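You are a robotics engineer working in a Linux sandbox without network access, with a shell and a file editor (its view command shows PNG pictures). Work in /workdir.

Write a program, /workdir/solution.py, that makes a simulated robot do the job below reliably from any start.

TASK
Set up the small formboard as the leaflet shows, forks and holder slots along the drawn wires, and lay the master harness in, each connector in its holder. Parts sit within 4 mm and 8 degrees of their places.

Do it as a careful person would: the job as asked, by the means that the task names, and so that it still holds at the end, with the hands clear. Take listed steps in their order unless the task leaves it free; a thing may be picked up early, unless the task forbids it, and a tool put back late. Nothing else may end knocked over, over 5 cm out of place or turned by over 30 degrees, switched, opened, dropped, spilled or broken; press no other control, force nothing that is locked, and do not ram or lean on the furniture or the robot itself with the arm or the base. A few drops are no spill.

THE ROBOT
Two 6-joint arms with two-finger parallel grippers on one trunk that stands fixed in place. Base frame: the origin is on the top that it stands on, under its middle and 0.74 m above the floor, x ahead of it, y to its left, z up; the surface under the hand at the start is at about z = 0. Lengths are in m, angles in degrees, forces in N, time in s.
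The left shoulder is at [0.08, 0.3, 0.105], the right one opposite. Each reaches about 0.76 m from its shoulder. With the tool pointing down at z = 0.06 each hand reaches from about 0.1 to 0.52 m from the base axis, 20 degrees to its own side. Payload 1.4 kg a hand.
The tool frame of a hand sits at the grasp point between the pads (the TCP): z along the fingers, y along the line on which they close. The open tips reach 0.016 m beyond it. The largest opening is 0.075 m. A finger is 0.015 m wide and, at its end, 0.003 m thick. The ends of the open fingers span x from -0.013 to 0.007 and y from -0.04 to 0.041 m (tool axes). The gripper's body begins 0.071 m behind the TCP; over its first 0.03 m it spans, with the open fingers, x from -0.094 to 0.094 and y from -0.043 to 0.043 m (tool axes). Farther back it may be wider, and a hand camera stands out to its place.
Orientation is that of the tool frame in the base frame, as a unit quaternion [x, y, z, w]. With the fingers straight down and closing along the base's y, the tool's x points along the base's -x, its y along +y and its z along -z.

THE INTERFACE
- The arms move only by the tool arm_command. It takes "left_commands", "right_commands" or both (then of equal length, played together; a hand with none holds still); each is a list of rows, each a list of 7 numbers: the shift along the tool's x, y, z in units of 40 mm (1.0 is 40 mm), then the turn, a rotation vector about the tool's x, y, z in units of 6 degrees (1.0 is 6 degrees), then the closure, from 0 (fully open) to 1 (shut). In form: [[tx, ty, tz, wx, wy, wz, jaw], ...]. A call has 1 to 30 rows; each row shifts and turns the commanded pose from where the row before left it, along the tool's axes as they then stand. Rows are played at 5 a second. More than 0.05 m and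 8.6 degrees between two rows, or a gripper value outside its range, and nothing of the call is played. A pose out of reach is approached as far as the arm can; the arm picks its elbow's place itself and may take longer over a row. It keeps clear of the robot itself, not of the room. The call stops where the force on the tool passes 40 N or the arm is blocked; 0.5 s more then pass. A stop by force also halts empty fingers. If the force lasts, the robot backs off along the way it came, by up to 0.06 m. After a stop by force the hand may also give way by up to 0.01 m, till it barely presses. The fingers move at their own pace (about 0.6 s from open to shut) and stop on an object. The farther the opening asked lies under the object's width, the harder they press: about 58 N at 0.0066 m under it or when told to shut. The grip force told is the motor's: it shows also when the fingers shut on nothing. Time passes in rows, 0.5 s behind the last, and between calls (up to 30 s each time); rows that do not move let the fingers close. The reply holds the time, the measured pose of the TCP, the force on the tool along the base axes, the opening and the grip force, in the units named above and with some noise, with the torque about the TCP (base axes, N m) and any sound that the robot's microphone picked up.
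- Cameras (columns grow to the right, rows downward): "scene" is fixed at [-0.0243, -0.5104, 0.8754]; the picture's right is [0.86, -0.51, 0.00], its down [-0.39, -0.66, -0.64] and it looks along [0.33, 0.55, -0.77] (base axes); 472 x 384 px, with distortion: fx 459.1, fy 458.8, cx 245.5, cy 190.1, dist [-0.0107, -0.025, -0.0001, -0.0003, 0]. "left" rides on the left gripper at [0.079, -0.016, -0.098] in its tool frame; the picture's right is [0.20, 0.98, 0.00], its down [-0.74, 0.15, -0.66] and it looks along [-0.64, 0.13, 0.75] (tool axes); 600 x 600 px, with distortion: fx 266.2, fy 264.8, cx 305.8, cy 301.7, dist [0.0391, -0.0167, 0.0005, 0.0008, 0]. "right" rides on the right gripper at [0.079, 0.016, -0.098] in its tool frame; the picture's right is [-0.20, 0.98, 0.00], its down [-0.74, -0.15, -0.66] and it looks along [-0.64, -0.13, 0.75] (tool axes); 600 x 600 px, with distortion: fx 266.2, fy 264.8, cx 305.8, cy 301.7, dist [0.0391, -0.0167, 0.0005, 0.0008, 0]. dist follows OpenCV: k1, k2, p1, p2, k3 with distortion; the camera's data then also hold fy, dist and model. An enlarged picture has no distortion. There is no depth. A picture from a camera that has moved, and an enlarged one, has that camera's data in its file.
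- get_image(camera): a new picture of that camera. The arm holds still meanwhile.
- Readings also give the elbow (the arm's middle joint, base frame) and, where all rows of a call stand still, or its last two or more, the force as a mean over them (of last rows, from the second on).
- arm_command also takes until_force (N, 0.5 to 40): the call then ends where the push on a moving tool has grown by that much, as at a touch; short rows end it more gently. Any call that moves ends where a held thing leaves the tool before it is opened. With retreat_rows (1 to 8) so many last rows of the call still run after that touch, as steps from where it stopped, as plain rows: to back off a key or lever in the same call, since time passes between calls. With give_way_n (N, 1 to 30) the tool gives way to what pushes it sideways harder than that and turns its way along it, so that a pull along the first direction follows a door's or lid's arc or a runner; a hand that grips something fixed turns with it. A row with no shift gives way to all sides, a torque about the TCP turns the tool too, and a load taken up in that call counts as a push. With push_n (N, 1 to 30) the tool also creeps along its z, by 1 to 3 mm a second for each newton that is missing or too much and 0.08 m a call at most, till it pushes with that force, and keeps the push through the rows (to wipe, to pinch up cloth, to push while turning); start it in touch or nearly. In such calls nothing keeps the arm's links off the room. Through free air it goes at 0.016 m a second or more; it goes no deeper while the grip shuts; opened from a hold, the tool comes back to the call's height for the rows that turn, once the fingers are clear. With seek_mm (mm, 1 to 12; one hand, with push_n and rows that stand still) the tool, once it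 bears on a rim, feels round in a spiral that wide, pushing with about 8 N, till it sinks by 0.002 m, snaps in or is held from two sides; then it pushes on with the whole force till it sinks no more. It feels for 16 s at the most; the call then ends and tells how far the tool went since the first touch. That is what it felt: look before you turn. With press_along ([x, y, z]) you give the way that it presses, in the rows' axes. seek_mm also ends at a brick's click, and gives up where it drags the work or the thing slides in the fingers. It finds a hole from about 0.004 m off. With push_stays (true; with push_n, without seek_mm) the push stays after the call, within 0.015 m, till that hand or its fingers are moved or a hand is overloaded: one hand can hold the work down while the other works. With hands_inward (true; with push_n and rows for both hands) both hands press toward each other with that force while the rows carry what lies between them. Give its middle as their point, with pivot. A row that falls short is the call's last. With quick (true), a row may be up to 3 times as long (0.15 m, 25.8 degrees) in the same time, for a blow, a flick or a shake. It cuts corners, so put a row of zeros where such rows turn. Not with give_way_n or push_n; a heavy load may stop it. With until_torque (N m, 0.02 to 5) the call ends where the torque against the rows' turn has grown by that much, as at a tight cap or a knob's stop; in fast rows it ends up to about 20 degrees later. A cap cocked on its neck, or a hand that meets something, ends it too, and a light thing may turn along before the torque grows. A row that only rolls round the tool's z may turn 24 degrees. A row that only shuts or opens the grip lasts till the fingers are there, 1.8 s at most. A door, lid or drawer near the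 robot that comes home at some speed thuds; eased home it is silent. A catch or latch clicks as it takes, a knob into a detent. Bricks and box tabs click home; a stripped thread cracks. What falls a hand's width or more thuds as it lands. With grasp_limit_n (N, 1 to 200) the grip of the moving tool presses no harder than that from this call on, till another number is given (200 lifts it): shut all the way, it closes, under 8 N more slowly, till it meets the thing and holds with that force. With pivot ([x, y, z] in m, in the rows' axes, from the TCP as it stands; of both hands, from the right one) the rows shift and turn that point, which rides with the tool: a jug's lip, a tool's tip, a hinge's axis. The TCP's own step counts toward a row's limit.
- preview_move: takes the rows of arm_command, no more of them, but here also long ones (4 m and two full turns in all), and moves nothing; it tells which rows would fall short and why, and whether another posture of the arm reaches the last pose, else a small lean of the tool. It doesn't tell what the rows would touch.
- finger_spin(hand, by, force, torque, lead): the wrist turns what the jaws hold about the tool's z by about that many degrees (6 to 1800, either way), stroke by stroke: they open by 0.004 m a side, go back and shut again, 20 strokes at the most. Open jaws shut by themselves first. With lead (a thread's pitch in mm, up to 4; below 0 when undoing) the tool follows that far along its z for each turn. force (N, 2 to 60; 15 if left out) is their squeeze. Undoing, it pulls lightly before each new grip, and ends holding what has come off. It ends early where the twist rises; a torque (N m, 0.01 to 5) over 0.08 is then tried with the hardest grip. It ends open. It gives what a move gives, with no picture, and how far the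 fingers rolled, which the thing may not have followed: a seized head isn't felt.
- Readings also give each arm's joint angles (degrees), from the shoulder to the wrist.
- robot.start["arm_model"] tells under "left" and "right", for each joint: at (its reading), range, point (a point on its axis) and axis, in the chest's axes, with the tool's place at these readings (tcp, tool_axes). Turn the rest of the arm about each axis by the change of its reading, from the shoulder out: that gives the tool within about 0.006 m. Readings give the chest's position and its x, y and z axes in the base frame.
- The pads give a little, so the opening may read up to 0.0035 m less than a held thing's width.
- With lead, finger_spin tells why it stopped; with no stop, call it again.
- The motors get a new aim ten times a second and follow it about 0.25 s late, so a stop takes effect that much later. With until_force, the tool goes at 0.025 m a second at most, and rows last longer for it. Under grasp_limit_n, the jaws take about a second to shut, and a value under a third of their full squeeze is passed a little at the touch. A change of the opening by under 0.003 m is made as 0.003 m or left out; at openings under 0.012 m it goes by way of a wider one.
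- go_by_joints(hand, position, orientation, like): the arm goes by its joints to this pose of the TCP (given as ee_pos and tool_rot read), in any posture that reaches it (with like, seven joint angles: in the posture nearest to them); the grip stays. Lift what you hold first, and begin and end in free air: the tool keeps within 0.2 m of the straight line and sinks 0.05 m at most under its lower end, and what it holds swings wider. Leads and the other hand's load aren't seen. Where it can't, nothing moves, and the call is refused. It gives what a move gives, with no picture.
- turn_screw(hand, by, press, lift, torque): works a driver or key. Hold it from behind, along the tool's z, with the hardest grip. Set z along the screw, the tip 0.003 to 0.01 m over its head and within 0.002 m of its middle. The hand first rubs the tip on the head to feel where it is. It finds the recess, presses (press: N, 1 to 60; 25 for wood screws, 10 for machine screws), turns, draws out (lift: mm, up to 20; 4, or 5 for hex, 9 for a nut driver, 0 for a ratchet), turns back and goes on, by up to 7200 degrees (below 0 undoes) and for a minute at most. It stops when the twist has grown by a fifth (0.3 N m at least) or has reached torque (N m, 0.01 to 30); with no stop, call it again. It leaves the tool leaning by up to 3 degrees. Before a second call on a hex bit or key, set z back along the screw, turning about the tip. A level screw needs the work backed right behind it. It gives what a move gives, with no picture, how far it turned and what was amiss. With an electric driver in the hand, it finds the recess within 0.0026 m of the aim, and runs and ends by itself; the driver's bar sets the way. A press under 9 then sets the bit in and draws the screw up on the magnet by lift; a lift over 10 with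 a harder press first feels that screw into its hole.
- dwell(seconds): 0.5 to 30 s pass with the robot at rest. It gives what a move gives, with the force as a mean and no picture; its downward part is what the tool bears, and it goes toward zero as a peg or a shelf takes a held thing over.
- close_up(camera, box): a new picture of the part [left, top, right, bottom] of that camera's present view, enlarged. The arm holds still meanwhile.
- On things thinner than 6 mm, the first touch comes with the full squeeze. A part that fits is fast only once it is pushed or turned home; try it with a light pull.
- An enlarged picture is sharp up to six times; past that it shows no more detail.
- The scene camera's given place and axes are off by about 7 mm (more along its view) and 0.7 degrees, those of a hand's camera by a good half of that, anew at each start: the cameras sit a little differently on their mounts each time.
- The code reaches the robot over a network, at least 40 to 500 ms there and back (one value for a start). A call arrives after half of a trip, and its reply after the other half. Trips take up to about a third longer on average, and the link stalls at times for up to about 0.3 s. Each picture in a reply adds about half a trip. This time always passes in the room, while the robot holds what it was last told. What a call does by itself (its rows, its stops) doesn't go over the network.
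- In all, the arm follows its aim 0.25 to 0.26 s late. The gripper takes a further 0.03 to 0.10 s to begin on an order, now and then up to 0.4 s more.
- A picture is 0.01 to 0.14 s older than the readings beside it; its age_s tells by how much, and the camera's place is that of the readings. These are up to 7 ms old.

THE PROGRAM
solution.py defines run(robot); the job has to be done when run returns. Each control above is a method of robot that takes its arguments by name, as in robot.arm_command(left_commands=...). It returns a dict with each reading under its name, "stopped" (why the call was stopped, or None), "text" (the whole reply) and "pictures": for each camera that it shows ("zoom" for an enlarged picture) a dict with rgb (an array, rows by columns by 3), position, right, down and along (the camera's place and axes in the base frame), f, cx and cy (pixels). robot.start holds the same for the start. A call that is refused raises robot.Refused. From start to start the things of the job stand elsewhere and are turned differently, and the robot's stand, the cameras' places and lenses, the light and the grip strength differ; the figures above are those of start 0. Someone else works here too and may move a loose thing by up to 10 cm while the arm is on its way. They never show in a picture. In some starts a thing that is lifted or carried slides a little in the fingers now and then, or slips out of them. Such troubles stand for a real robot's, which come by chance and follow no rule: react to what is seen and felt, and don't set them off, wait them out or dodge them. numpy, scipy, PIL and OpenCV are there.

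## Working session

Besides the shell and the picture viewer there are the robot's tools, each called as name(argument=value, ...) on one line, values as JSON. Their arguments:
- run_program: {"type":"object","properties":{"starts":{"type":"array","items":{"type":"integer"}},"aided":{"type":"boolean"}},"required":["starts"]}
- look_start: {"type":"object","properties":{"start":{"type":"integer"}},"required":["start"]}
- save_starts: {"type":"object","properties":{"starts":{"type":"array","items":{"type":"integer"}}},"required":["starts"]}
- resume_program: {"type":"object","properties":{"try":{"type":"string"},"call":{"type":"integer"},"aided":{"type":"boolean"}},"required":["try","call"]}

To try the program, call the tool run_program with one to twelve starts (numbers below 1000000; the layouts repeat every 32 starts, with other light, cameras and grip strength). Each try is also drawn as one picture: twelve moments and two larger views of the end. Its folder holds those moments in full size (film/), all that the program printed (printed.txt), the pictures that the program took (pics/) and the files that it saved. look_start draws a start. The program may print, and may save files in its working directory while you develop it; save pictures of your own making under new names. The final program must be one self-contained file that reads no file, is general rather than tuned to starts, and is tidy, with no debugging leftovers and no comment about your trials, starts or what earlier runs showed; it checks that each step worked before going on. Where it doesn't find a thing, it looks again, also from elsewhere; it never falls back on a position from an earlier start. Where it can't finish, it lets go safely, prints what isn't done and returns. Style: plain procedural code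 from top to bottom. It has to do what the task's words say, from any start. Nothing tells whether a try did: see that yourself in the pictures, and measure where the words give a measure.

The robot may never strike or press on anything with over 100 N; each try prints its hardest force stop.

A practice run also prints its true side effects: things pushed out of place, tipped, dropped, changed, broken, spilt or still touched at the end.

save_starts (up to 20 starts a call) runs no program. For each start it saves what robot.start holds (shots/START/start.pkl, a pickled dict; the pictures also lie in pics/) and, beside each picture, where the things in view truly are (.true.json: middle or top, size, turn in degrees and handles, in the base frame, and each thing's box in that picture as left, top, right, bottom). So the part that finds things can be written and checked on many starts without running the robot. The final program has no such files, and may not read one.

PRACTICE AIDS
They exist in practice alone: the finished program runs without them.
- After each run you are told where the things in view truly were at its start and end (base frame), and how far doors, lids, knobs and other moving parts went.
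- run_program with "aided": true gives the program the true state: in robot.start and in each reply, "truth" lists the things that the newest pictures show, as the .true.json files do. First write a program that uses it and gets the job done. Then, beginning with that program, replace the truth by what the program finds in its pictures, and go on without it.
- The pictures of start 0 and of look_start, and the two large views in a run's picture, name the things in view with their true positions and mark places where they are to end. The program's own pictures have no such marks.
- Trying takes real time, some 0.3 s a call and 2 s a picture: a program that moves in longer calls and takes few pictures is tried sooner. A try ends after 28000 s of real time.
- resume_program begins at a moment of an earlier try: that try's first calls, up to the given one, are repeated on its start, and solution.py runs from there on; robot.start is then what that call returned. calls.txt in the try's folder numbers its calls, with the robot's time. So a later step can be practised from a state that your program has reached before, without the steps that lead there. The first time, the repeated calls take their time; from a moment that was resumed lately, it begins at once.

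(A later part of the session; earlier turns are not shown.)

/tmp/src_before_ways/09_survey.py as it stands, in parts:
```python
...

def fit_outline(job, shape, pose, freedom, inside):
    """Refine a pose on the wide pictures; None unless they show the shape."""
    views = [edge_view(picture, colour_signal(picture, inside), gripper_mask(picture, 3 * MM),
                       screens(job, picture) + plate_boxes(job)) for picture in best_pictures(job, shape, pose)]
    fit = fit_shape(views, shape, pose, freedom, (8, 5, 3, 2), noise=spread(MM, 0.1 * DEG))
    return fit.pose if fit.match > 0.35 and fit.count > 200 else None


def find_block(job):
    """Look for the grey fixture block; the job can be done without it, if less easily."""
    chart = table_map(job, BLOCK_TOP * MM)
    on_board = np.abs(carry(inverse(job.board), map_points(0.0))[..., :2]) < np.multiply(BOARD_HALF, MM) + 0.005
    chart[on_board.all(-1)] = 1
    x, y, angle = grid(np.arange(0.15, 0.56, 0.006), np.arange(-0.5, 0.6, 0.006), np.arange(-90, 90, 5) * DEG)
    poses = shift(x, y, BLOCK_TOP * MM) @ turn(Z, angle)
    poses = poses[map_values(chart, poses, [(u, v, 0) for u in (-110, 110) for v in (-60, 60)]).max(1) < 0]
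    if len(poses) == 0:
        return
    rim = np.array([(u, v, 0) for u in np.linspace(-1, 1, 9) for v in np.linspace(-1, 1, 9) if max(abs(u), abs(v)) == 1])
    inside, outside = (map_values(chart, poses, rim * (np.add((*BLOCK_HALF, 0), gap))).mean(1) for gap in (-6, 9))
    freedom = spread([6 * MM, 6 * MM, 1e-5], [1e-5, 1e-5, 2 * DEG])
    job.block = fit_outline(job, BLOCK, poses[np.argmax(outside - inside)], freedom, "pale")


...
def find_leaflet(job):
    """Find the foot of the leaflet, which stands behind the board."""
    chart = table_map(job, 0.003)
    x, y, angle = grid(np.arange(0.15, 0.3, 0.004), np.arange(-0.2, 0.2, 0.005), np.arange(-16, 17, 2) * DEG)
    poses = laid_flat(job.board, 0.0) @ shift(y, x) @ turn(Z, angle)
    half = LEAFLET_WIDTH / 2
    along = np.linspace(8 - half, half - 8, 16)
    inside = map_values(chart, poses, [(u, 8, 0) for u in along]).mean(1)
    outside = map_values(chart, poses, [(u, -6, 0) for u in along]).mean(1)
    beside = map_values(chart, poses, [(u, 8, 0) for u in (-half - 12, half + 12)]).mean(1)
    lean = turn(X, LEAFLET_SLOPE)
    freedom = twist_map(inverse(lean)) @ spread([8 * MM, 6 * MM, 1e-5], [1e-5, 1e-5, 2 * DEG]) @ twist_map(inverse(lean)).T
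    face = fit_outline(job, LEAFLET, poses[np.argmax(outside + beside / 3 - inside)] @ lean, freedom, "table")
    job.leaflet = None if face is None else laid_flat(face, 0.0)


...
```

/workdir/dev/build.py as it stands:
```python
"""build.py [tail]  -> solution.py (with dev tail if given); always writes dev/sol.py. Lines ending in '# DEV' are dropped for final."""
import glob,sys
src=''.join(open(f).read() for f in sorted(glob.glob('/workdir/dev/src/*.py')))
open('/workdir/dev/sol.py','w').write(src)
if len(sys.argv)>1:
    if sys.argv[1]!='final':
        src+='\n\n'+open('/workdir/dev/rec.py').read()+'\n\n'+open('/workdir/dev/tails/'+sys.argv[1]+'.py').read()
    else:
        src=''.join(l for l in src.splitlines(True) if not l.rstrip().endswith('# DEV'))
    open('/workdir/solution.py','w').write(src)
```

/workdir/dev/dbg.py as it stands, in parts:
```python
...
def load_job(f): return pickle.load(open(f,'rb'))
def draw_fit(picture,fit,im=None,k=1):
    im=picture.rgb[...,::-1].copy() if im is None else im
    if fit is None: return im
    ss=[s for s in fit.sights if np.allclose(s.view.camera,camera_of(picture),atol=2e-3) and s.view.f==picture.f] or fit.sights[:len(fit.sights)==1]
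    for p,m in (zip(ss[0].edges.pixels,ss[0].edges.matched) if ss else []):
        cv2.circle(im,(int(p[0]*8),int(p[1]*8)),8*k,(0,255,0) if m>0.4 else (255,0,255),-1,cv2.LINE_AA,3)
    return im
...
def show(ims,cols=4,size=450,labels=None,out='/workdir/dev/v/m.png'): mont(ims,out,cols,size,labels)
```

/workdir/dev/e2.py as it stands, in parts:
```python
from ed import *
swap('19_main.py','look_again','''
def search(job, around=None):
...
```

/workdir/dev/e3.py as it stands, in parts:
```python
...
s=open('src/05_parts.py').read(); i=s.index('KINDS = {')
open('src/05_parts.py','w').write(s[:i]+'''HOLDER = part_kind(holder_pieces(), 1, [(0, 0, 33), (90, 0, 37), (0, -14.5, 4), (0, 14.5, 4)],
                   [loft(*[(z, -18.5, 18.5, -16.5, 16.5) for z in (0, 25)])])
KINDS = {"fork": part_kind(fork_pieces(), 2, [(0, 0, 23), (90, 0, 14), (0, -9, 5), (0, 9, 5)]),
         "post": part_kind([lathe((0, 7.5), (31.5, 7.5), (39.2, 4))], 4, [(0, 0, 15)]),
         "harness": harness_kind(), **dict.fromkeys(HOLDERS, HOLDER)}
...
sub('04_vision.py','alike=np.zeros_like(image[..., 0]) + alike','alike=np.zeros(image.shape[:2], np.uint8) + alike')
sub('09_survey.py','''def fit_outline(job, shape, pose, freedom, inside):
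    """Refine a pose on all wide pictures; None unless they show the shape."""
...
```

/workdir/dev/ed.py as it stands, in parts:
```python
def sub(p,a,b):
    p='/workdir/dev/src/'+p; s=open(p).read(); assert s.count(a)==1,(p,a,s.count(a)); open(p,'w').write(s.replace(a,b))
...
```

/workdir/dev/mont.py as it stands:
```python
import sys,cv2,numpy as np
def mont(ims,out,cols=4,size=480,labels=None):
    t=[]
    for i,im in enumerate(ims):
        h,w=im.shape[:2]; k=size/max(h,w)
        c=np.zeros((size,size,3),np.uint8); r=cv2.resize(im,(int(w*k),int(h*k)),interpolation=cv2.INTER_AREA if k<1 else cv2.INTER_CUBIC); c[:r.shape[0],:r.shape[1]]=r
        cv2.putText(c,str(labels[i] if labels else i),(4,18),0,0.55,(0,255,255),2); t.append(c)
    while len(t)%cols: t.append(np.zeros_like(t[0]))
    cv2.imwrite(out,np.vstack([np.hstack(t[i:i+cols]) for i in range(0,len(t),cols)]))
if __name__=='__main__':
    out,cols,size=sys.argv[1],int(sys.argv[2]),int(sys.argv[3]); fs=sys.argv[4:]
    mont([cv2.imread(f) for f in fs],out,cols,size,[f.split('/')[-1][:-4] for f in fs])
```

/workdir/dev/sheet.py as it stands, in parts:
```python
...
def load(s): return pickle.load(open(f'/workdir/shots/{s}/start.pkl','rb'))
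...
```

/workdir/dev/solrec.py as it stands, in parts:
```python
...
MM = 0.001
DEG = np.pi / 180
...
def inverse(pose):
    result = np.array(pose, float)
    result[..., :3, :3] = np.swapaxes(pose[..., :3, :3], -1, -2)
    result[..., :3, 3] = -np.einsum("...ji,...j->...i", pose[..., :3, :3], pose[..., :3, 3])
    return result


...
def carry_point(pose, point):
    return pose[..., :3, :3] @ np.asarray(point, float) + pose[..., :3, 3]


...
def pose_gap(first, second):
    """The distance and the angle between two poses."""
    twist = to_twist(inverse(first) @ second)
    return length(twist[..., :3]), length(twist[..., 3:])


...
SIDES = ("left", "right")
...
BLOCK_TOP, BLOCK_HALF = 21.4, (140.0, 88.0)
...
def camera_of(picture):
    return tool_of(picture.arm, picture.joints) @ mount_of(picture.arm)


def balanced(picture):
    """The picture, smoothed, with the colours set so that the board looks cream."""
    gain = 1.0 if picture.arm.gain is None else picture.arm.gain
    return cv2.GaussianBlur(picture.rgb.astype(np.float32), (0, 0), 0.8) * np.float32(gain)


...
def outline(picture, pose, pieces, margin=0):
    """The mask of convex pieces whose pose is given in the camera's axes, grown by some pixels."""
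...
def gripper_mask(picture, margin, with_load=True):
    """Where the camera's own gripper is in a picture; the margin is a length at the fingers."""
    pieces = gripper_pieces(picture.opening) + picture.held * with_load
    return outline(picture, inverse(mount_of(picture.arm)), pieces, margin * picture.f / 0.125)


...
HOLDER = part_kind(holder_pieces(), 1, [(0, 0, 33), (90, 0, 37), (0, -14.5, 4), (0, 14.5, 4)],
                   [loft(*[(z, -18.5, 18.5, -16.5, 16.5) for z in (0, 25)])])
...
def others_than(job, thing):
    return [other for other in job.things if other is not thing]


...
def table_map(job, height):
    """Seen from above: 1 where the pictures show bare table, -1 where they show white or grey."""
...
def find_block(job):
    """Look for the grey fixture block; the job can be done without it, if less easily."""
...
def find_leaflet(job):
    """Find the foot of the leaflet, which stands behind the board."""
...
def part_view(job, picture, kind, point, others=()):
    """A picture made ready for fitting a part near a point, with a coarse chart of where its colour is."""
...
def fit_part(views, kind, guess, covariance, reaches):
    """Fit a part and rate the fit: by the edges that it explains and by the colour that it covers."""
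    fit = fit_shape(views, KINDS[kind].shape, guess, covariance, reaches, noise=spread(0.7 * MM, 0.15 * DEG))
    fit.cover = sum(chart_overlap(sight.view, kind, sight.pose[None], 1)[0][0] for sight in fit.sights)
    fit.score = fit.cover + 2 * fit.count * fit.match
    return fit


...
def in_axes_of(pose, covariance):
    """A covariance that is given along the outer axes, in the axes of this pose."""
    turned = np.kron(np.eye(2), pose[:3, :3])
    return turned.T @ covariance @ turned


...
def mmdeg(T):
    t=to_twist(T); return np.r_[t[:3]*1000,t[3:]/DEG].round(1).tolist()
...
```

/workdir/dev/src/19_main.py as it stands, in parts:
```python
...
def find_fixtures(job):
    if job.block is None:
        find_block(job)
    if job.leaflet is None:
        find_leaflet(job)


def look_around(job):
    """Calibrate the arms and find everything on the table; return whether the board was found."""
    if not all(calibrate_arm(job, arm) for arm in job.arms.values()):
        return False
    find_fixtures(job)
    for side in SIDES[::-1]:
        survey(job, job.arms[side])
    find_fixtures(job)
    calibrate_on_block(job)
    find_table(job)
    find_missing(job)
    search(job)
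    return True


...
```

View /workdir/runs/020_start28/film.png

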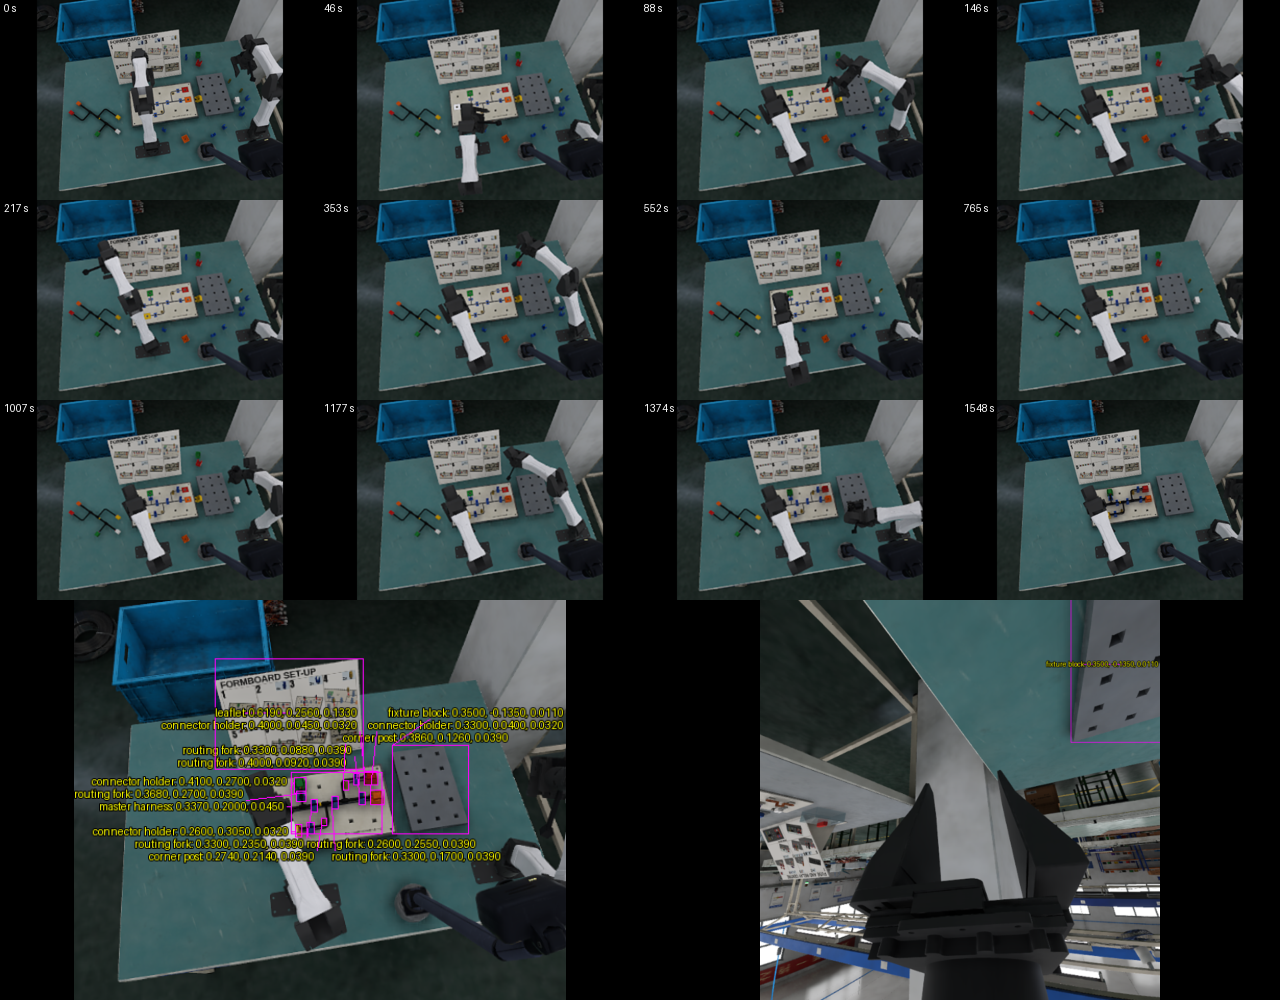

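```bash
cd /workdir/runs; sed -n 309,335p 020_start17/log.txt | cut -c1-250; echo; sed -n 196,250p 020_start31/log.txt | cut -c1-250; echo; sed -n 353,372p 020_start25/log.txt | cut -c1-200; sed -n 268,282p 020_start28/log.txt | cut -c1-200
```

```text
[575 1249s]     seated within 0.3
[575 1249s] white [ 0.145 -0.243  0.014] t0 r w4 tool 10>10 -> block [-112    0] 90 c12.5
[576 1259s]   SETBACK not taken
[576 1259s] white [ 0.145 -0.243  0.014] t0 r w49 tool 0>0 -> block [-112   58] -90 c13.9
[577 1267s]   SETBACK not taken
[577 1267s] white [ 0.145 -0.243  0.014] t0 r w4 tool 0>0 -> block [-112  -58] 90 c16.2
[578 1272s]   SETBACK not taken
[578 1272s] white [ 0.145 -0.243  0.014] t0 r w4 tool 0>0 -> block [-112  -58] 90 c16.7
[580 1276s]     fit 0.63 | 0.63 380 889 [-0.1, -0.2, -0.2, 0.1, 0.1, -0.1]
[580 1276s]   gap 0.0035 12.5
[586 1295s]     fit 0.70 | 0.7 270 520 [0.2, -1.5, -0.2, -0.6, 0.2, 0.1]
[586 1295s]   above 389 0.7 1.5
[588 1299s]   down off [ 0.2 -0.4 -0.1] ang 0.7 F [-0.1, -0.9, -0.6] w 0.0114 
[589 1300s]   shut off [-0.3  0.4 -0.2] ang 0.8 F [-0.2, -1.0, -0.4] w 0.003 
[591 1304s]   lifted off [0.6 0.7 0.7] ang 0.2 F [-0.2, 0.1, -1.1] w 0.003 
[592 1304s]     fit 0.72 0.30 0.30 0.72 0.22 0.58 | 0.72 246 331 [0.9, 0.9, 0.6, 0.0, 0.1, -0.0]
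[592 1304s]     in hand: across 0.6 along -1.4 
[592 1304s]   white [ 0.145 -0.243  0.014] t0 r w4 tool 0>0 -> block [-112  -58] 90 c3.8
[595 1310s]     plate 0.85 405 [-0.7, 0.2, -0.7, -0.1, 0.0, -0.1]
[596 1310s]     fit 0.73 0.57 0.31 0.56 0.73 0.73 | 0.73 248 289 [-0.3, 0.3, 0.6, 0.0, 0.0, 0.0]
[596 1310s]     in hand: across 0.2 along -0.7 
[599 1316s]   entry off [ 0.6 -0.3  0.1] ang 0.0 F [-0.8, 0.5, -0.5] w 0.003 
[600 1319s]   lowered off [-0.6  0.9 -0.7] ang 0.4 F [0.2, -0.8, 2.1] w 0.003 
[601 1321s]   pressed [0. 0. 0.] {} off [-0.7  0.8 -1. ] ang 0.2 F [-0.1, -0.4, 9.4] w 0.003 
[602 1322s]   eased off [0.1 0.  1.2] ang 0.1 F [-0.8, -0.9, -0.1] w 0.003 
[603 1324s]   opened 0.0035 off [0.3 0.3 1.2] ang 0.4 F [-0.2, -0.7, -0.7] w 0.011 
[606 1327s]     plate 0.92 508 [-0.9, 0.5, -0.9, -0.1, 0.0, -0.2]

[425 961s]   opened 0.008 off [0.1 0.2 0.3] ang 0.1 F [-0.6, -0.7, 0.9] w 0.0307 
[428 964s]     plate 0.92 839 [-0.5, -1.0, -0.2, 0.2, -0.1, 0.0]
[429 964s]     fit 0.82 0.82 0.81 0.43 0.40 0.35 | 0.82 97 202 [0.1, -0.1, 0.9, 0.7, 0.1, 0.0]
[429 964s]     seated within 1.2
[429 964s] white [ 0.019 -0.166  0.014] t0 r w33 tool 30>30 -> block [-56  58] -90 c3.9
[431 974s]     fit 0.67 | 0.67 333 971 [-2.5, 1.5, -0.0, 0.2, -0.2, -0.2]
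[431 974s]   gap 0.008 8.7
[435 980s]     fit 0.66 | 0.66 343 860 [-0.5, 0.4, -0.2, -0.0, -0.0, -0.1]
[435 980s]   above 517 0.66 0.7
[439 986s]   down off [-1.9  2.2  0.2] ang 0.7 F [-1.7, 3.8, 2.0] w 0.0488 
[440 987s]   shut off [ 1.  -0.9 -0.4] ang 0.7 F [-0.8, 1.8, 2.9] w 0.0319 
[442 991s]   lifted off [ 1.1 -4.  -1.4] ang 1.4 F [-0.5, 0.7, -1.9] w 0.0319 
[443 991s]     fit 0.65 0.65 0.65 0.31 0.64 0.65 | 0.65 352 208 [1.5, -1.0, -0.9, -0.1, -0.4, -0.1]
[443 991s]     in hand: across 2.5 along -1.5 slid
[443 991s]   white [ 0.022 -0.164  0.014] t0 r w33 tool 30>30 -> block [-56  58] -90 c3.2
[446 1000s]     plate 0.32 99 [-0.7, -1.7, -1.1, 0.3, -0.1, 0.5]
[446 1000s]     block SHIFTED
[448 1001s]     plate 0.34 108 [0.6, -0.7, -1.3, 0.4, -0.1, 0.5]
[448 1001s]     block SHIFTED
[449 1003s]   SETBACK not put
[450 1003s]     fit 0.64 0.64 0.24 0.64 0.59 0.64 | 0.64 347 571 [-1.3, -0.9, 0.6, -0.1, 0.2, -0.1]
[450 1003s]     in hand: across 0.2 along 0.0 
[450 1003s]   white [ 0.022 -0.164  0.014] t0 r w33 tool 30>30 -> block [-112   58] -90 c3.2
[453 1009s]     plate 0.27 73 [0.1, -0.1, -0.4, 0.1, -0.0, 0.1]
[453 1009s]     block SHIFTED
[455 1011s]     plate 0.28 77 [-0.2, -0.0, -0.5, -0.1, -0.0, 0.0]
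[455 1011s]     block SHIFTED
[456 1013s]   SETBACK not put
[457 1013s]     fit 0.63 0.29 0.21 0.63 0.47 0.63 | 0.63 341 340 [-1.2, -0.8, 0.6, -0.0, 0.3, 0.0]
[457 1013s]     in hand: across 0.0 along 0.0 
[457 1013s]   white [ 0.022 -0.164  0.014] t0 r w33 tool 30>30 -> block [-112    0] -90 c3.3
[460 1018s]     plate 0.34 134 [0.5, -0.6, -1.3, 0.2, -0.1, 0.2]
[460 1018s]     block SHIFTED
[462 1020s]     plate 0.33 136 [0.0, 0.5, -1.0, 0.2, -0.1, 0.2]
[462 1020s]     block SHIFTED
[463 1022s]   SETBACK not put
[464 1022s]     fit 0.63 0.63 0.25 0.63 0.63 0.63 | 0.63 342 522 [-1.3, -0.5, 0.5, -0.1, 0.1, -0.1]
[464 1022s]     in hand: across 0.1 along -0.1 
[464 1022s]   white [ 0.022 -0.164  0.014] t0 r w33 tool 30>30 -> board [ 70 -60] 0 c4.0
[467 1029s]     plate 0.93 401 [-0.1, -0.9, -0.1, -0.1, 0.0, 0.3]
[468 1029s]     fit 0.63 0.63 0.25 0.63 0.50 0.63 | 0.63 341 424 [-0.2, -0.2, -0.1, -0.1, 0.0, 0.0]
[468 1029s]     in hand: across 0.2 along 0.0 
[471 1035s]   entry off [ 0.1 -0.2 -0.3] ang 0.2 F [1.2, 1.0, 0.4] w 0.0319 
[472 1038s]   lowered off [ 0.  -0.6 -0.7] ang 0.3 F [1.3, 0.3, 0.1] w 0.0319 
[473 1040s]   pressed [0. 0. 0.] {} off [-0.1 -0.9 -1.7] ang 0.2 F [0.0, -2.0, 11.7] w 0.0319 
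[474 1041s]   eased off [0.3 0.2 0.5] ang 0.1 F [-1.5, -2.6, 1.7] w 0.0319 
[475 1042s]   opened 0.008 off [0.7 1.4 1. ] ang 0.0 F [0.5, -0.9, 0.2] w 0.049 
[478 1046s]     plate 0.93 593 [0.5, 0.6, 0.2, -0.0, 0.1, 0.0]
[479 1046s]     fit 0.63 0.63 0.45 0.33 0.28 0.24 | 0.63 315 1053 [-0.1, -0.0, -0.2, -0.1, -0.1, -0.1]
[479 1046s]     seated within 0.2
[479 1046s] SEARCH ['green', 'red', 'white', 'orange', 'yellow', 'harness'] None
[538 1160s] harness [0.78] [381.8, 488.5, 10.7, 0.1, -0.4, 97.7] 721.4
[561 1253s] white [0.259 0.029 0.026] t0 l w33 tool 10>10 -> board [-160    0] 0 c0.5
[563 1264s]     fit 0.82 | 0.82 412 795 [0.1, -0.3, -0.3, -0.4, 0.1, -0.2]
[563 1264s]   gap 0.008 8.4

[649 1353s] orange [ 0.234 -0.024  0.014] t0 r w33 tool 20>20 -> board [160   0] 180 c2.0
[651 1360s]     fit 0.83 | 0.83 403 925 [-0.7, 0.9, -0.0, 0.1, -0.1, 0.2]
[651 1360s]   gap 0.008 2.6
[656 1366s]     fit 0.85 | 0.85 416 854 [0.8, -0.4, -0.1, -0.1, 0.0, -0.2]
[656 1366s]   above 492 0.85 0.9
[658 1370s]   down off [0.4 0.1 0.1] ang 0.1 F [0.9, 0.5, 0.0] w 0.049 
[659 1371s]   shut off [ 0.1 -0.1 -0.4] ang 0.1 F [-0.9, -0.1, 0.3] w 0.0323 
[661 1375s]   lifted off [ 0.2 -0.1 -0.4] ang 0.2 F [0.2, -0.2, -0.8] w 0.0322 
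[662 1375s]     fit 0.35 0.33 0.19 0.34 0.33 0.33 | 0.35 154 613 [0.0, 1.2, 1.1, -0.2, 0.8, -0.1]
[662 1375s]     in hand: UNSEEN
[662 1375s]   orange [ 0.233 -0.023  0.014] t0 r w33 tool 20>20 -> board [160   0] 180 c0.0
[665 1383s]     plate 0.9 366 [1.0, 1.0, 0.3, 0.1, -0.1, 0.2]
[666 1383s]     fit 0.32 0.25 0.15 0.31 0.25 0.30 | 0.32 143 330 [0.4, 1.0, 1.3, -0.1, 0.4, -0.1]
[666 1383s]     in hand: UNSEEN
[668 1387s]   entry off [-0.1  0.1  0.2] ang 0.2 F [0.9, 1.2, -0.3] w 0.0321 
[669 1390s]   lowered off [-0.5 -1.4  0.8] ang 0.2 F [-0.1, 0.5, 4.0] w 0.0323 
[670 1392s]   pressed [0. 0. 0.] {} off [-1.2 -1.  -1. ] ang 0.4 F [-1.8, -1.7, 8.1] w 0.0321 
[671 1393s]   eased off [ 0.4 -0.2  0.5] ang 0.1 F [-1.9, -1.0, 4.2] w 0.0323 
[672 1395s]   opened 0.008 off [0.9 0.1 1. ] ang 0.3 F [0.4, 0.1, 1.1] w 0.0491 
[675 1398s]     plate 0.85 501 [-0.5, -0.4, 0.5, 0.1, -0.1, -0.0]
[521 1165s]   gap 0.008 9.4
[525 1171s]     fit 0.75 | 0.75 354 688 [0.1, -0.9, 0.1, 0.0, -0.1, 0.0]
[525 1171s]   above 469 0.75 0.9
[529 1178s]   down off [ 0.7  0.5 -0.2] ang 0.5 F [2.0, 1.6, -0.1] w 0.049 
[530 1180s]   shut off [ 0.8 -0.5 -0.4] ang 0.4 F [0.0, -0.2, -1.0] w 0.0329 
[532 1184s]   lifted off [ 0.5  0.8 -1. ] ang 0.3 F [0.5, 0.4, 0.1] w 0.0329 
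[533 1184s]     fit 0.29 0.28 0.16 0.28 0.29 0.30 | 0.29 110 556 [0.6, -0.4, 0.6, -0.8, 0.1, 0.1]
[533 1184s]     in hand: UNSEEN
[533 1184s]   red [ 0.585 -0.076  0.014] t0 r w33 tool 50>50 -> board [155  70] 180 c0.0
[537 1197s]     plate 0.85 371 [0.5, 0.5, -0.1, -0.1, -0.1, 0.1]
[538 1197s]     fit 0.53 0.55 0.18 0.56 0.30 0.48 | 0.53 202 543 [0.7, -0.1, 0.2, -1.5, 0.5, 0.2]
[538 1197s]     in hand: across 0.5 along 0.7 
[542 1205s]   entry off [1.6 0.9 1.5] ang 0.1 F [-0.9, -1.5, -0.2] w 0.0328 
[543 1207s]   lowered off [-0.5 -0.2 10.6] ang 1.0 F [-0.1, -1.0, 1.2] w 0.0326 ["stopped in row 8 (right hand): the force on the tool changed by as much as was asked; the commanded pose now lies on t
[544 1209s]   pressed [0. 0. 0.] {} off [-1.3 -0.5  9. ] ang 1.2 F [1.0, -4.9, 9.1] w 0.0326 
```

```bash
cd /workdir/dev; cat kview.py; python3 kview.py 020_start31 446 448 453 460 || python3 kview.py /workdir/runs/020_start31 446 448 453 460
```

```text
exec(open('/workdir/dev/dbg.py').read())
def truth_at(R,n):
    return R.log[n-1][2].get('truth') or []
def kload(run,n): return pickle.load(open(glob.glob(f'/workdir/runs/{run}/k/{n:04d}_*.pkl')[0],'rb'))
def true_frame(job,y=None):
    """matrix from my frame to the true frame, by the board (true x 0.33, yaw -90)"""
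    y=min((0.2,0.1,0.15,0.25,0.05,0.0,0.3),key=lambda v:abs(v-job.board[1,3])) if y is None else y
    return shift(0.33,y,0.026)@turn(Z,-90*DEG)@inverse(job.board)
if __name__=='__main__':
    ims=[];labels=[];Rs={}
    for a in sys.argv[1:]:
        if 'start' in a: run=a; R=Rs.setdefault(run,Replay('/workdir/runs/'+run)); continue
        n=int(a); k=kload(run,n); shape=KINDS[k.thing.kind].shape if hasattr(k,'thing') else (BOARD if k.plate=='board' else BLOCK)
        im=draw_shape(k.picture,shape,k.guesses[0],col=(255,0,255)) if hasattr(k,'guesses') else None
        ims.append(draw_shape(k.picture,shape,k.pose,im))
        P=true_frame(k.job)@k.pose
        near=sorted(truth_at(R,n),key=lambda t:length(np.array(t['centre'])-P[:3,3]))[:1]
        labels.append(f"{n} tilt {np.degrees(np.arccos(k.pose[2,2])):.1f} "+''.join(f"true {t.get('tilt')} yaw {t['yaw']}/{heading(P)/DEG:.1f}" for t in near))
        print(labels[-1],near and near[0]['centre'],P[:3,3].round(4))
    show(ims,3,500,labels)
446 tilt 0.3 true 0 yaw -90.0/-7.3 [0.35, -0.235, 0.011] [ 0.3423 -0.2209  0.0207]
448 tilt 0.4 true 0 yaw -90.0/-7.4 [0.35, -0.235, 0.011] [ 0.3432 -0.2224  0.0206]
453 tilt 0.1 true 0 yaw -90.0/-7.7 [0.35, -0.235, 0.011] [ 0.3434 -0.2221  0.0212]
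460 tilt 0.2 true 0 yaw -90.0/-7.7 [0.35, -0.235, 0.011] [ 0.3427 -0.2224  0.0205]
```

View /workdir/dev/v/m.png

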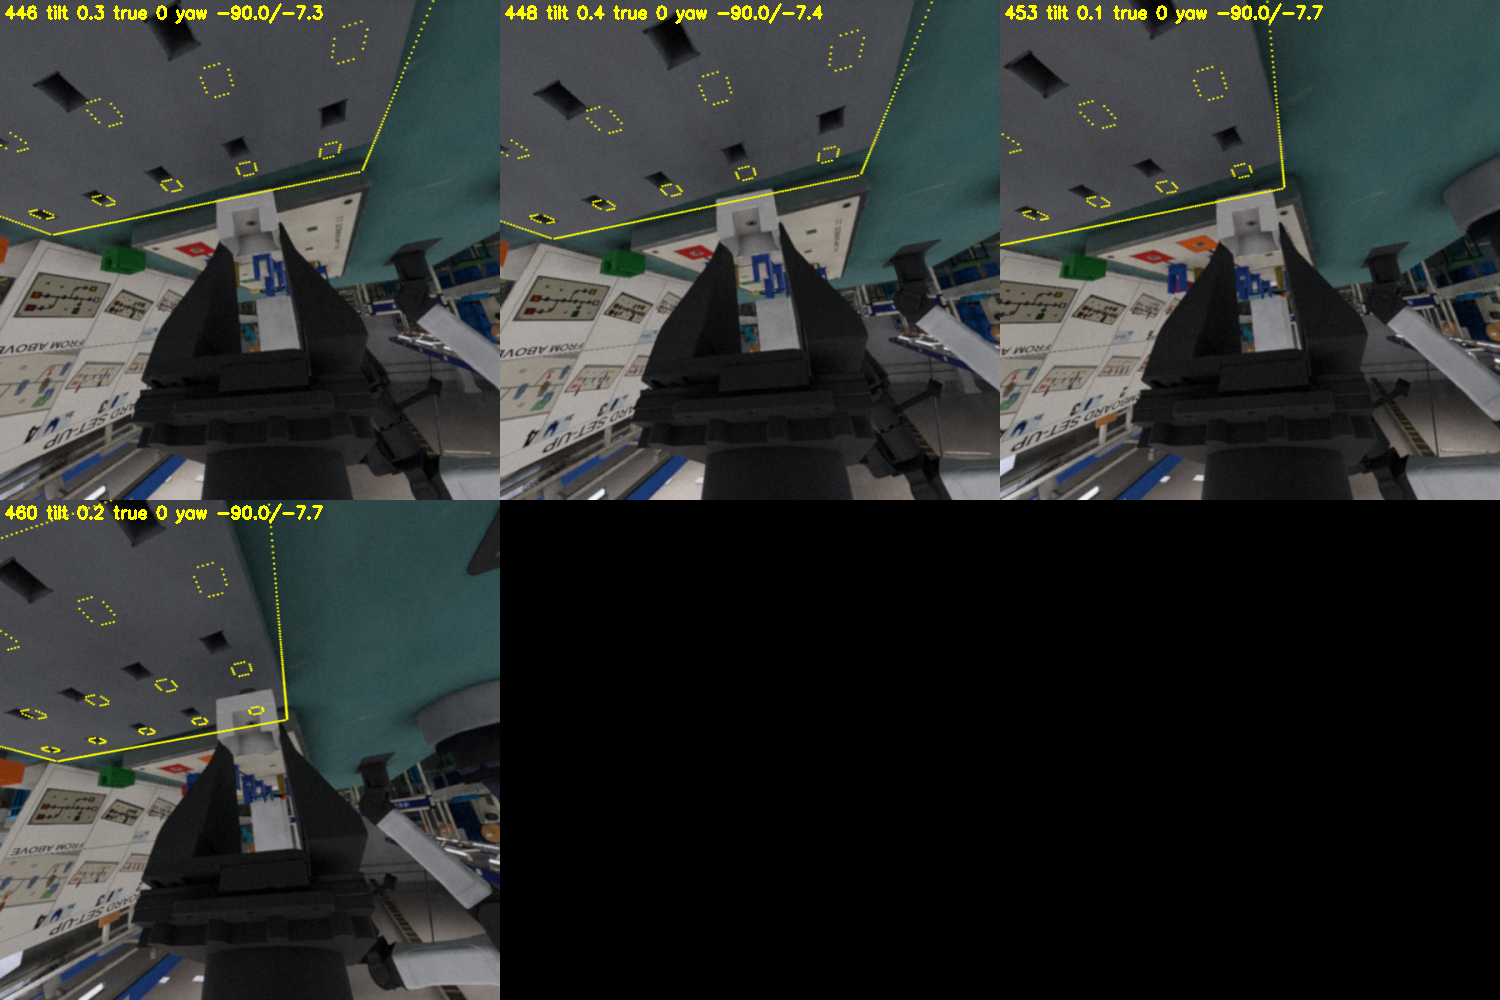

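```bash
cd /workdir/dev; cat > e16.py <<'E'
exec(open('/workdir/dev/dbg.py').read())
job=load_job('/workdir/runs/020_start31/job.pkl'); print(mmdeg(job.block),len(job.pictures),[s.plate for s in job.sightings].count('block'))
allp=job.pictures; print([p.arm.side[0] for p in allp])
_fs=fit_shape
def fit_shape(views,shape,pose,*a,**k):
    f=_fs(views,shape,pose,*a,**k); print('   guess',mmdeg(pose),'->',mmdeg(f.pose),round(f.match,2),round(f.count)); return f
ims=[]
for n in (20,len(allp)):
    job.pictures=allp[:n]; job.block=None; find_block(job)
    ims.append(cv2.cvtColor(((table_map(job,BLOCK_TOP*MM)[::-1,::-1]+1)*127).astype(np.uint8),cv2.COLOR_GRAY2BGR))
show(ims,2,700)
E
python3 e16.py
```

```text
[331.2, -223.5, 21.4, -0.0, 0.0, -8.1] 44 0
['l', 'l', 'l', 'l', 'l', 'l', 'l', 'l', 'l', 'l', 'r', 'r', 'r', 'r', 'r', 'r', 'r', 'r', 'r', 'r', 'r', 'r', 'r', 'r', 'r', 'r', 'r', 'r', 'r', 'r', 'r', 'r', 'r', 'r', 'l', 'l', 'l', 'l', 'l', 'l', 'l', 'l', 'l', 'l']
   guess [330.0, -224.0, 21.4, 0.0, 0.0, -10.0] -> [331.2, -223.5, 21.4, -0.0, 0.0, -8.1] 0.38 1525
   guess [336.0, -236.0, 21.4, 0.0, 0.0, 0.0] -> [337.8, -236.2, 21.4, -0.0, -0.0, -0.3] 0.97 5266
```

View /workdir/dev/v/m.png

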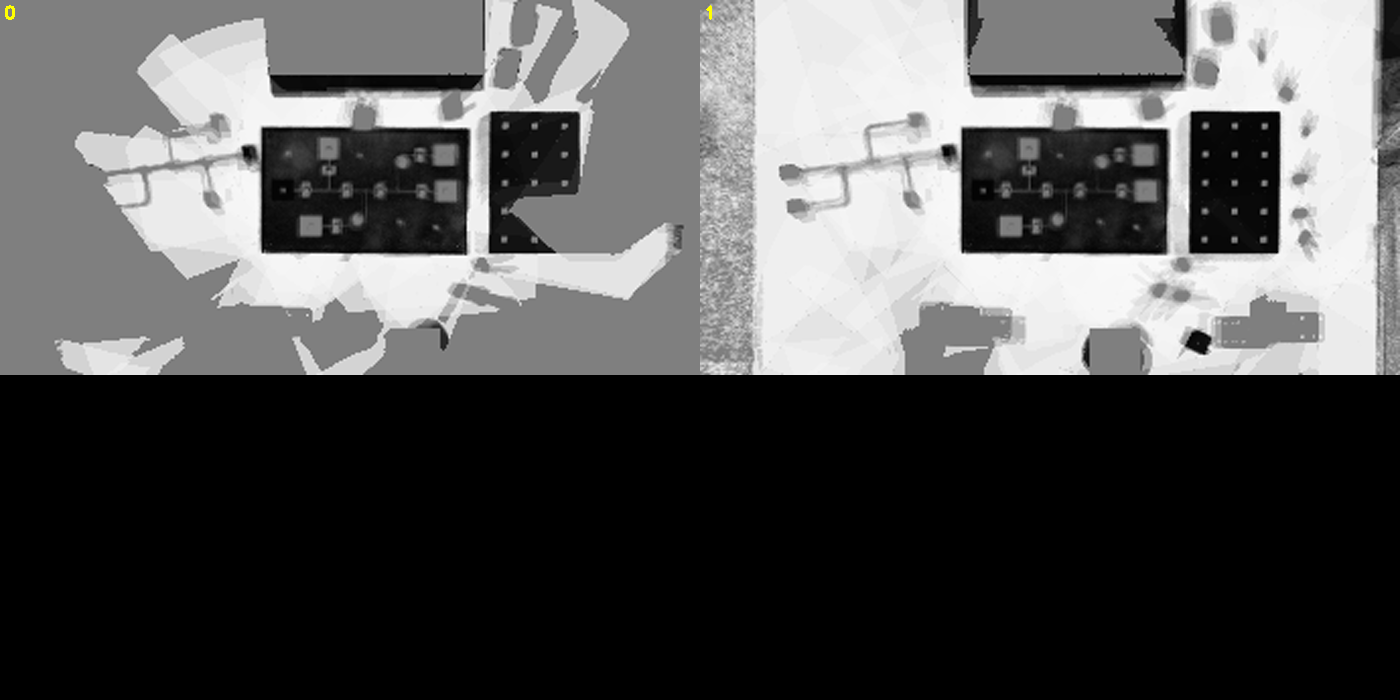

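```bash
cd /workdir/dev; cat > e17.py <<'E'
import sys
exec(open('/workdir/dev/dbg.py').read())
seen=pickle.load(open('layout_runs.pkl','rb')); seen[30]='/workdir/runs/020_start30'; seen[31]='/workdir/runs/020_start31'
for l in (17,25,28): seen[l]=f'/workdir/runs/020_start{l}'
_fs=fit_shape; last=[None]
def fit_shape(*a,**k):
    last[0]=_fs(*a,**k); return last[0]
for l,run in sorted(seen.items())[int(sys.argv[1])::2]:
    job=load_job(run+'/job.pkl'); allp=job.pictures
    if [p.arm.side for p in allp[:20]]!=['left']*10+['right']*10: continue
    s=f'{l:2d}'; res=[]
    for n in (20,len(allp)):
        job.pictures=allp[:n]; job.block=None; job.leaflet=None; last[0]=None; find_block(job); b=last[0]; find_leaflet(job); res.append((b,last[0]))
    for i,name in enumerate(('block','leaflet')):
        a,b=res[0][i],res[1][i]
        s+=f' | {name} '+('none' if a is None else f'{a.match:.2f} {a.count:.0f}')+f' -> {b.match:.2f} {b.count:.0f}'
        if a is not None: d,g=pose_gap(a.pose,b.pose); s+=f' d {d/MM:.1f} {g/DEG:.1f}'
    print(s,flush=True)
E
(OMP_NUM_THREADS=1 python3 e17.py 0 > o1.txt 2>&1 &  OMP_NUM_THREADS=1 python3 e17.py 1 > o2.txt 2>&1; wait); sort -n o1.txt o2.txt
```

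```text
 0 | block 0.93 4031 -> 0.94 5172 d 0.6 0.0 | leaflet 0.51 738 -> 0.58 675 d 1.2 0.1
 1 | block 0.93 4006 -> 0.93 4856 d 0.7 0.1 | leaflet 0.60 724 -> 0.63 650 d 0.1 0.0
 2 | block 0.83 3843 -> 0.81 4127 d 0.2 0.0 | leaflet 0.69 882 -> 0.74 840 d 1.3 0.2
 3 | block 0.87 3606 -> 0.94 4398 d 1.3 0.1 | leaflet 0.69 859 -> 0.71 1000 d 0.7 0.1
 4 | block 0.89 4416 -> 0.93 5078 d 0.4 0.0 | leaflet 0.62 674 -> 0.72 802 d 0.4 0.0
 5 | block 0.93 4402 -> 0.94 5180 d 0.4 0.1 | leaflet 0.56 708 -> 0.68 827 d 1.4 0.1
 6 | block 0.93 3850 -> 0.94 5229 d 0.5 0.0 | leaflet 0.72 912 -> 0.72 857 d 0.9 0.1
 7 | block 0.94 3682 -> 0.97 4876 d 0.3 0.0 | leaflet 0.67 815 -> 0.69 740 d 0.8 0.2
 8 | block 0.93 4081 -> 0.93 4557 d 0.4 0.1 | leaflet 0.63 820 -> 0.66 837 d 0.8 0.1
 9 | block 0.85 3897 -> 0.92 4942 d 0.8 0.0 | leaflet 0.69 899 -> 0.73 934 d 2.0 0.2
11 | block 0.85 4021 -> 0.94 5441 d 1.7 0.1 | leaflet 0.68 885 -> 0.68 932 d 1.2 0.1
12 | block 0.90 4234 -> 0.90 4944 d 1.1 0.1 | leaflet 0.61 794 -> 0.74 1024 d 1.7 0.0
13 | block 0.87 3583 -> 0.94 5061 d 0.4 0.1 | leaflet 0.69 873 -> 0.70 936 d 0.1 0.0
14 | block 0.71 2944 -> 0.95 5442 d 3.4 1.5 | leaflet 0.67 843 -> 0.68 893 d 1.7 0.7
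15 | block 0.94 4086 -> 0.95 4929 d 0.2 0.0 | leaflet 0.56 650 -> 0.62 775 d 1.3 0.3
16 | block 0.95 3835 -> 0.97 4521 d 0.6 0.0 | leaflet 0.65 904 -> 0.64 825 d 0.1 0.0
17 | block 0.86 3249 -> 0.93 5099 d 1.6 0.1 | leaflet 0.73 952 -> 0.75 890 d 0.1 0.0
18 | block 0.92 4198 -> 0.96 5968 d 0.5 0.0 | leaflet 0.70 925 -> 0.69 824 d 1.4 0.1
19 | block 0.96 4488 -> 0.96 4656 d 0.5 0.1 | leaflet 0.62 810 -> 0.67 938 d 0.5 0.1
20 | block 0.93 4499 -> 0.94 4483 d 0.5 0.0 | leaflet 0.72 883 -> 0.70 926 d 0.3 0.0
21 | block 0.93 4613 -> 0.96 5057 d 0.5 0.0 | leaflet 0.60 617 -> 0.62 614 d 0.7 0.3
22 | block 0.92 4166 -> 0.91 4149 d 0.6 0.0 | leaflet 0.67 847 -> 0.67 947 d 1.0 0.1
23 | block 0.93 4892 -> 0.94 5880 d 0.4 0.0 | leaflet 0.74 869 -> 0.68 857 d 0.7 0.1
24 | block 0.90 4059 -> 0.94 5720 d 0.2 0.0 | leaflet 0.70 808 -> 0.69 930 d 1.1 0.1
25 | block 0.88 3491 -> 0.93 5181 d 0.2 0.1 | leaflet 0.51 684 -> 0.64 818 d 0.4 0.0
26 | block 0.94 3066 -> 0.96 4874 d 0.2 0.0 | leaflet 0.70 742 -> 0.69 828 d 0.9 0.1
27 | block 0.85 2768 -> 0.88 4710 d 0.2 0.1 | leaflet 0.60 869 -> 0.63 798 d 1.0 0.2
28 | block 0.94 3679 -> 0.96 5888 d 0.7 0.0 | leaflet 0.75 991 -> 0.79 1057 d 1.3 0.1
29 | block 0.95 3643 -> 0.96 5053 d 0.4 0.0 | leaflet 0.67 790 -> 0.69 832 d 0.2 0.0
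30 | block 0.93 3821 -> 0.94 4821 d 0.5 0.0 | leaflet 0.62 776 -> 0.73 910 d 1.6 0.1
31 | block 0.38 1525 -> 0.97 5266 d 14.4 7.9 | leaflet 0.60 818 -> 0.67 903 d 1.0 0.1
```

```bash
cd /workdir/dev; python3 - <<'E'
from ed import *
sub('09_survey.py','''def fit_outline(job, shape, pose, freedom, inside):
    """Refine a pose on the wide pictures; None unless they show the shape."""''','''def fit_outline(job, shape, pose, freedom, inside, least_match):
    """Refine a pose on the wide pictures; None unless they show that share of the shape's edges."""''')
sub('09_survey.py','return fit.pose if fit.match > 0.35 and fit.count > 200 else None','return fit.pose if fit.match > least_match and fit.count > 200 else None')
sub('09_survey.py','freedom, "pale")','freedom, "pale", 0.65)')
sub('09_survey.py','freedom, "table")','freedom, "table", 0.42)')
sub('19_main.py','''        return False
    find_fixtures(job)
    for side in SIDES[::-1]:''','''        return False
    find_leaflet(job)
    for side in SIDES[::-1]:''')
E
python3 build.py; cat > e18.py <<'E'
exec(open('/workdir/dev/dbg.py').read())
ims=[]
for run,n in (('020_start25',662),('020_start25',666),('020_start28',533)):
    k=pickle.load(open(glob.glob(f'/workdir/runs/{run}/k/{n:04d}_*.pkl')[0],'rb')); job=k.job; kind=k.thing.kind
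    middle=carry_point(k.guesses[0],HOLDER.middle)
    view=part_view(job,k.picture,kind,middle,others_than(job,k.thing))
    fit=fit_part([view],kind,k.guesses[0],in_axes_of(k.guesses[0],k.covariance),(20,14,9,6,4,3,2))
    ims+=[draw_fit(k.picture,fit,k=2),cv2.cvtColor((view.image[...,3]*255).astype(np.uint8),cv2.COLOR_GRAY2BGR)]
    m=outline(k.picture,inverse(camera_of(k.picture))@fit.pose,HOLDER.blob)&~gripper_mask(k.picture,2*MM,False)
    hsv=cv2.cvtColor(balanced(k.picture),cv2.COLOR_RGB2HSV)[m]; hsv[:,0]=(hsv[:,0]+180)%360-180; print(np.percentile(hsv,[5,25,50,75,95],axis=0).T.round(2))
show(ims,4,450)
E
python3 e18.py
```

```text
[[-49.09  15.64  20.38  20.88  21.59]
 [  0.01   0.85   0.9    0.91   0.96]
 [107.6  130.54 150.6  154.94 164.2 ]]
[[-87.79  16.56  28.15  28.49  29.11]
 [  0.14   0.83   0.85   0.86   0.96]
 [ 83.78 137.75 234.07 236.32 237.9 ]]
[[  0.42   0.89   1.2    1.51   2.14]
 [  0.75   0.83   0.83   0.84   0.85]
 [ 94.17 101.6  107.51 111.16 114.6 ]]
```

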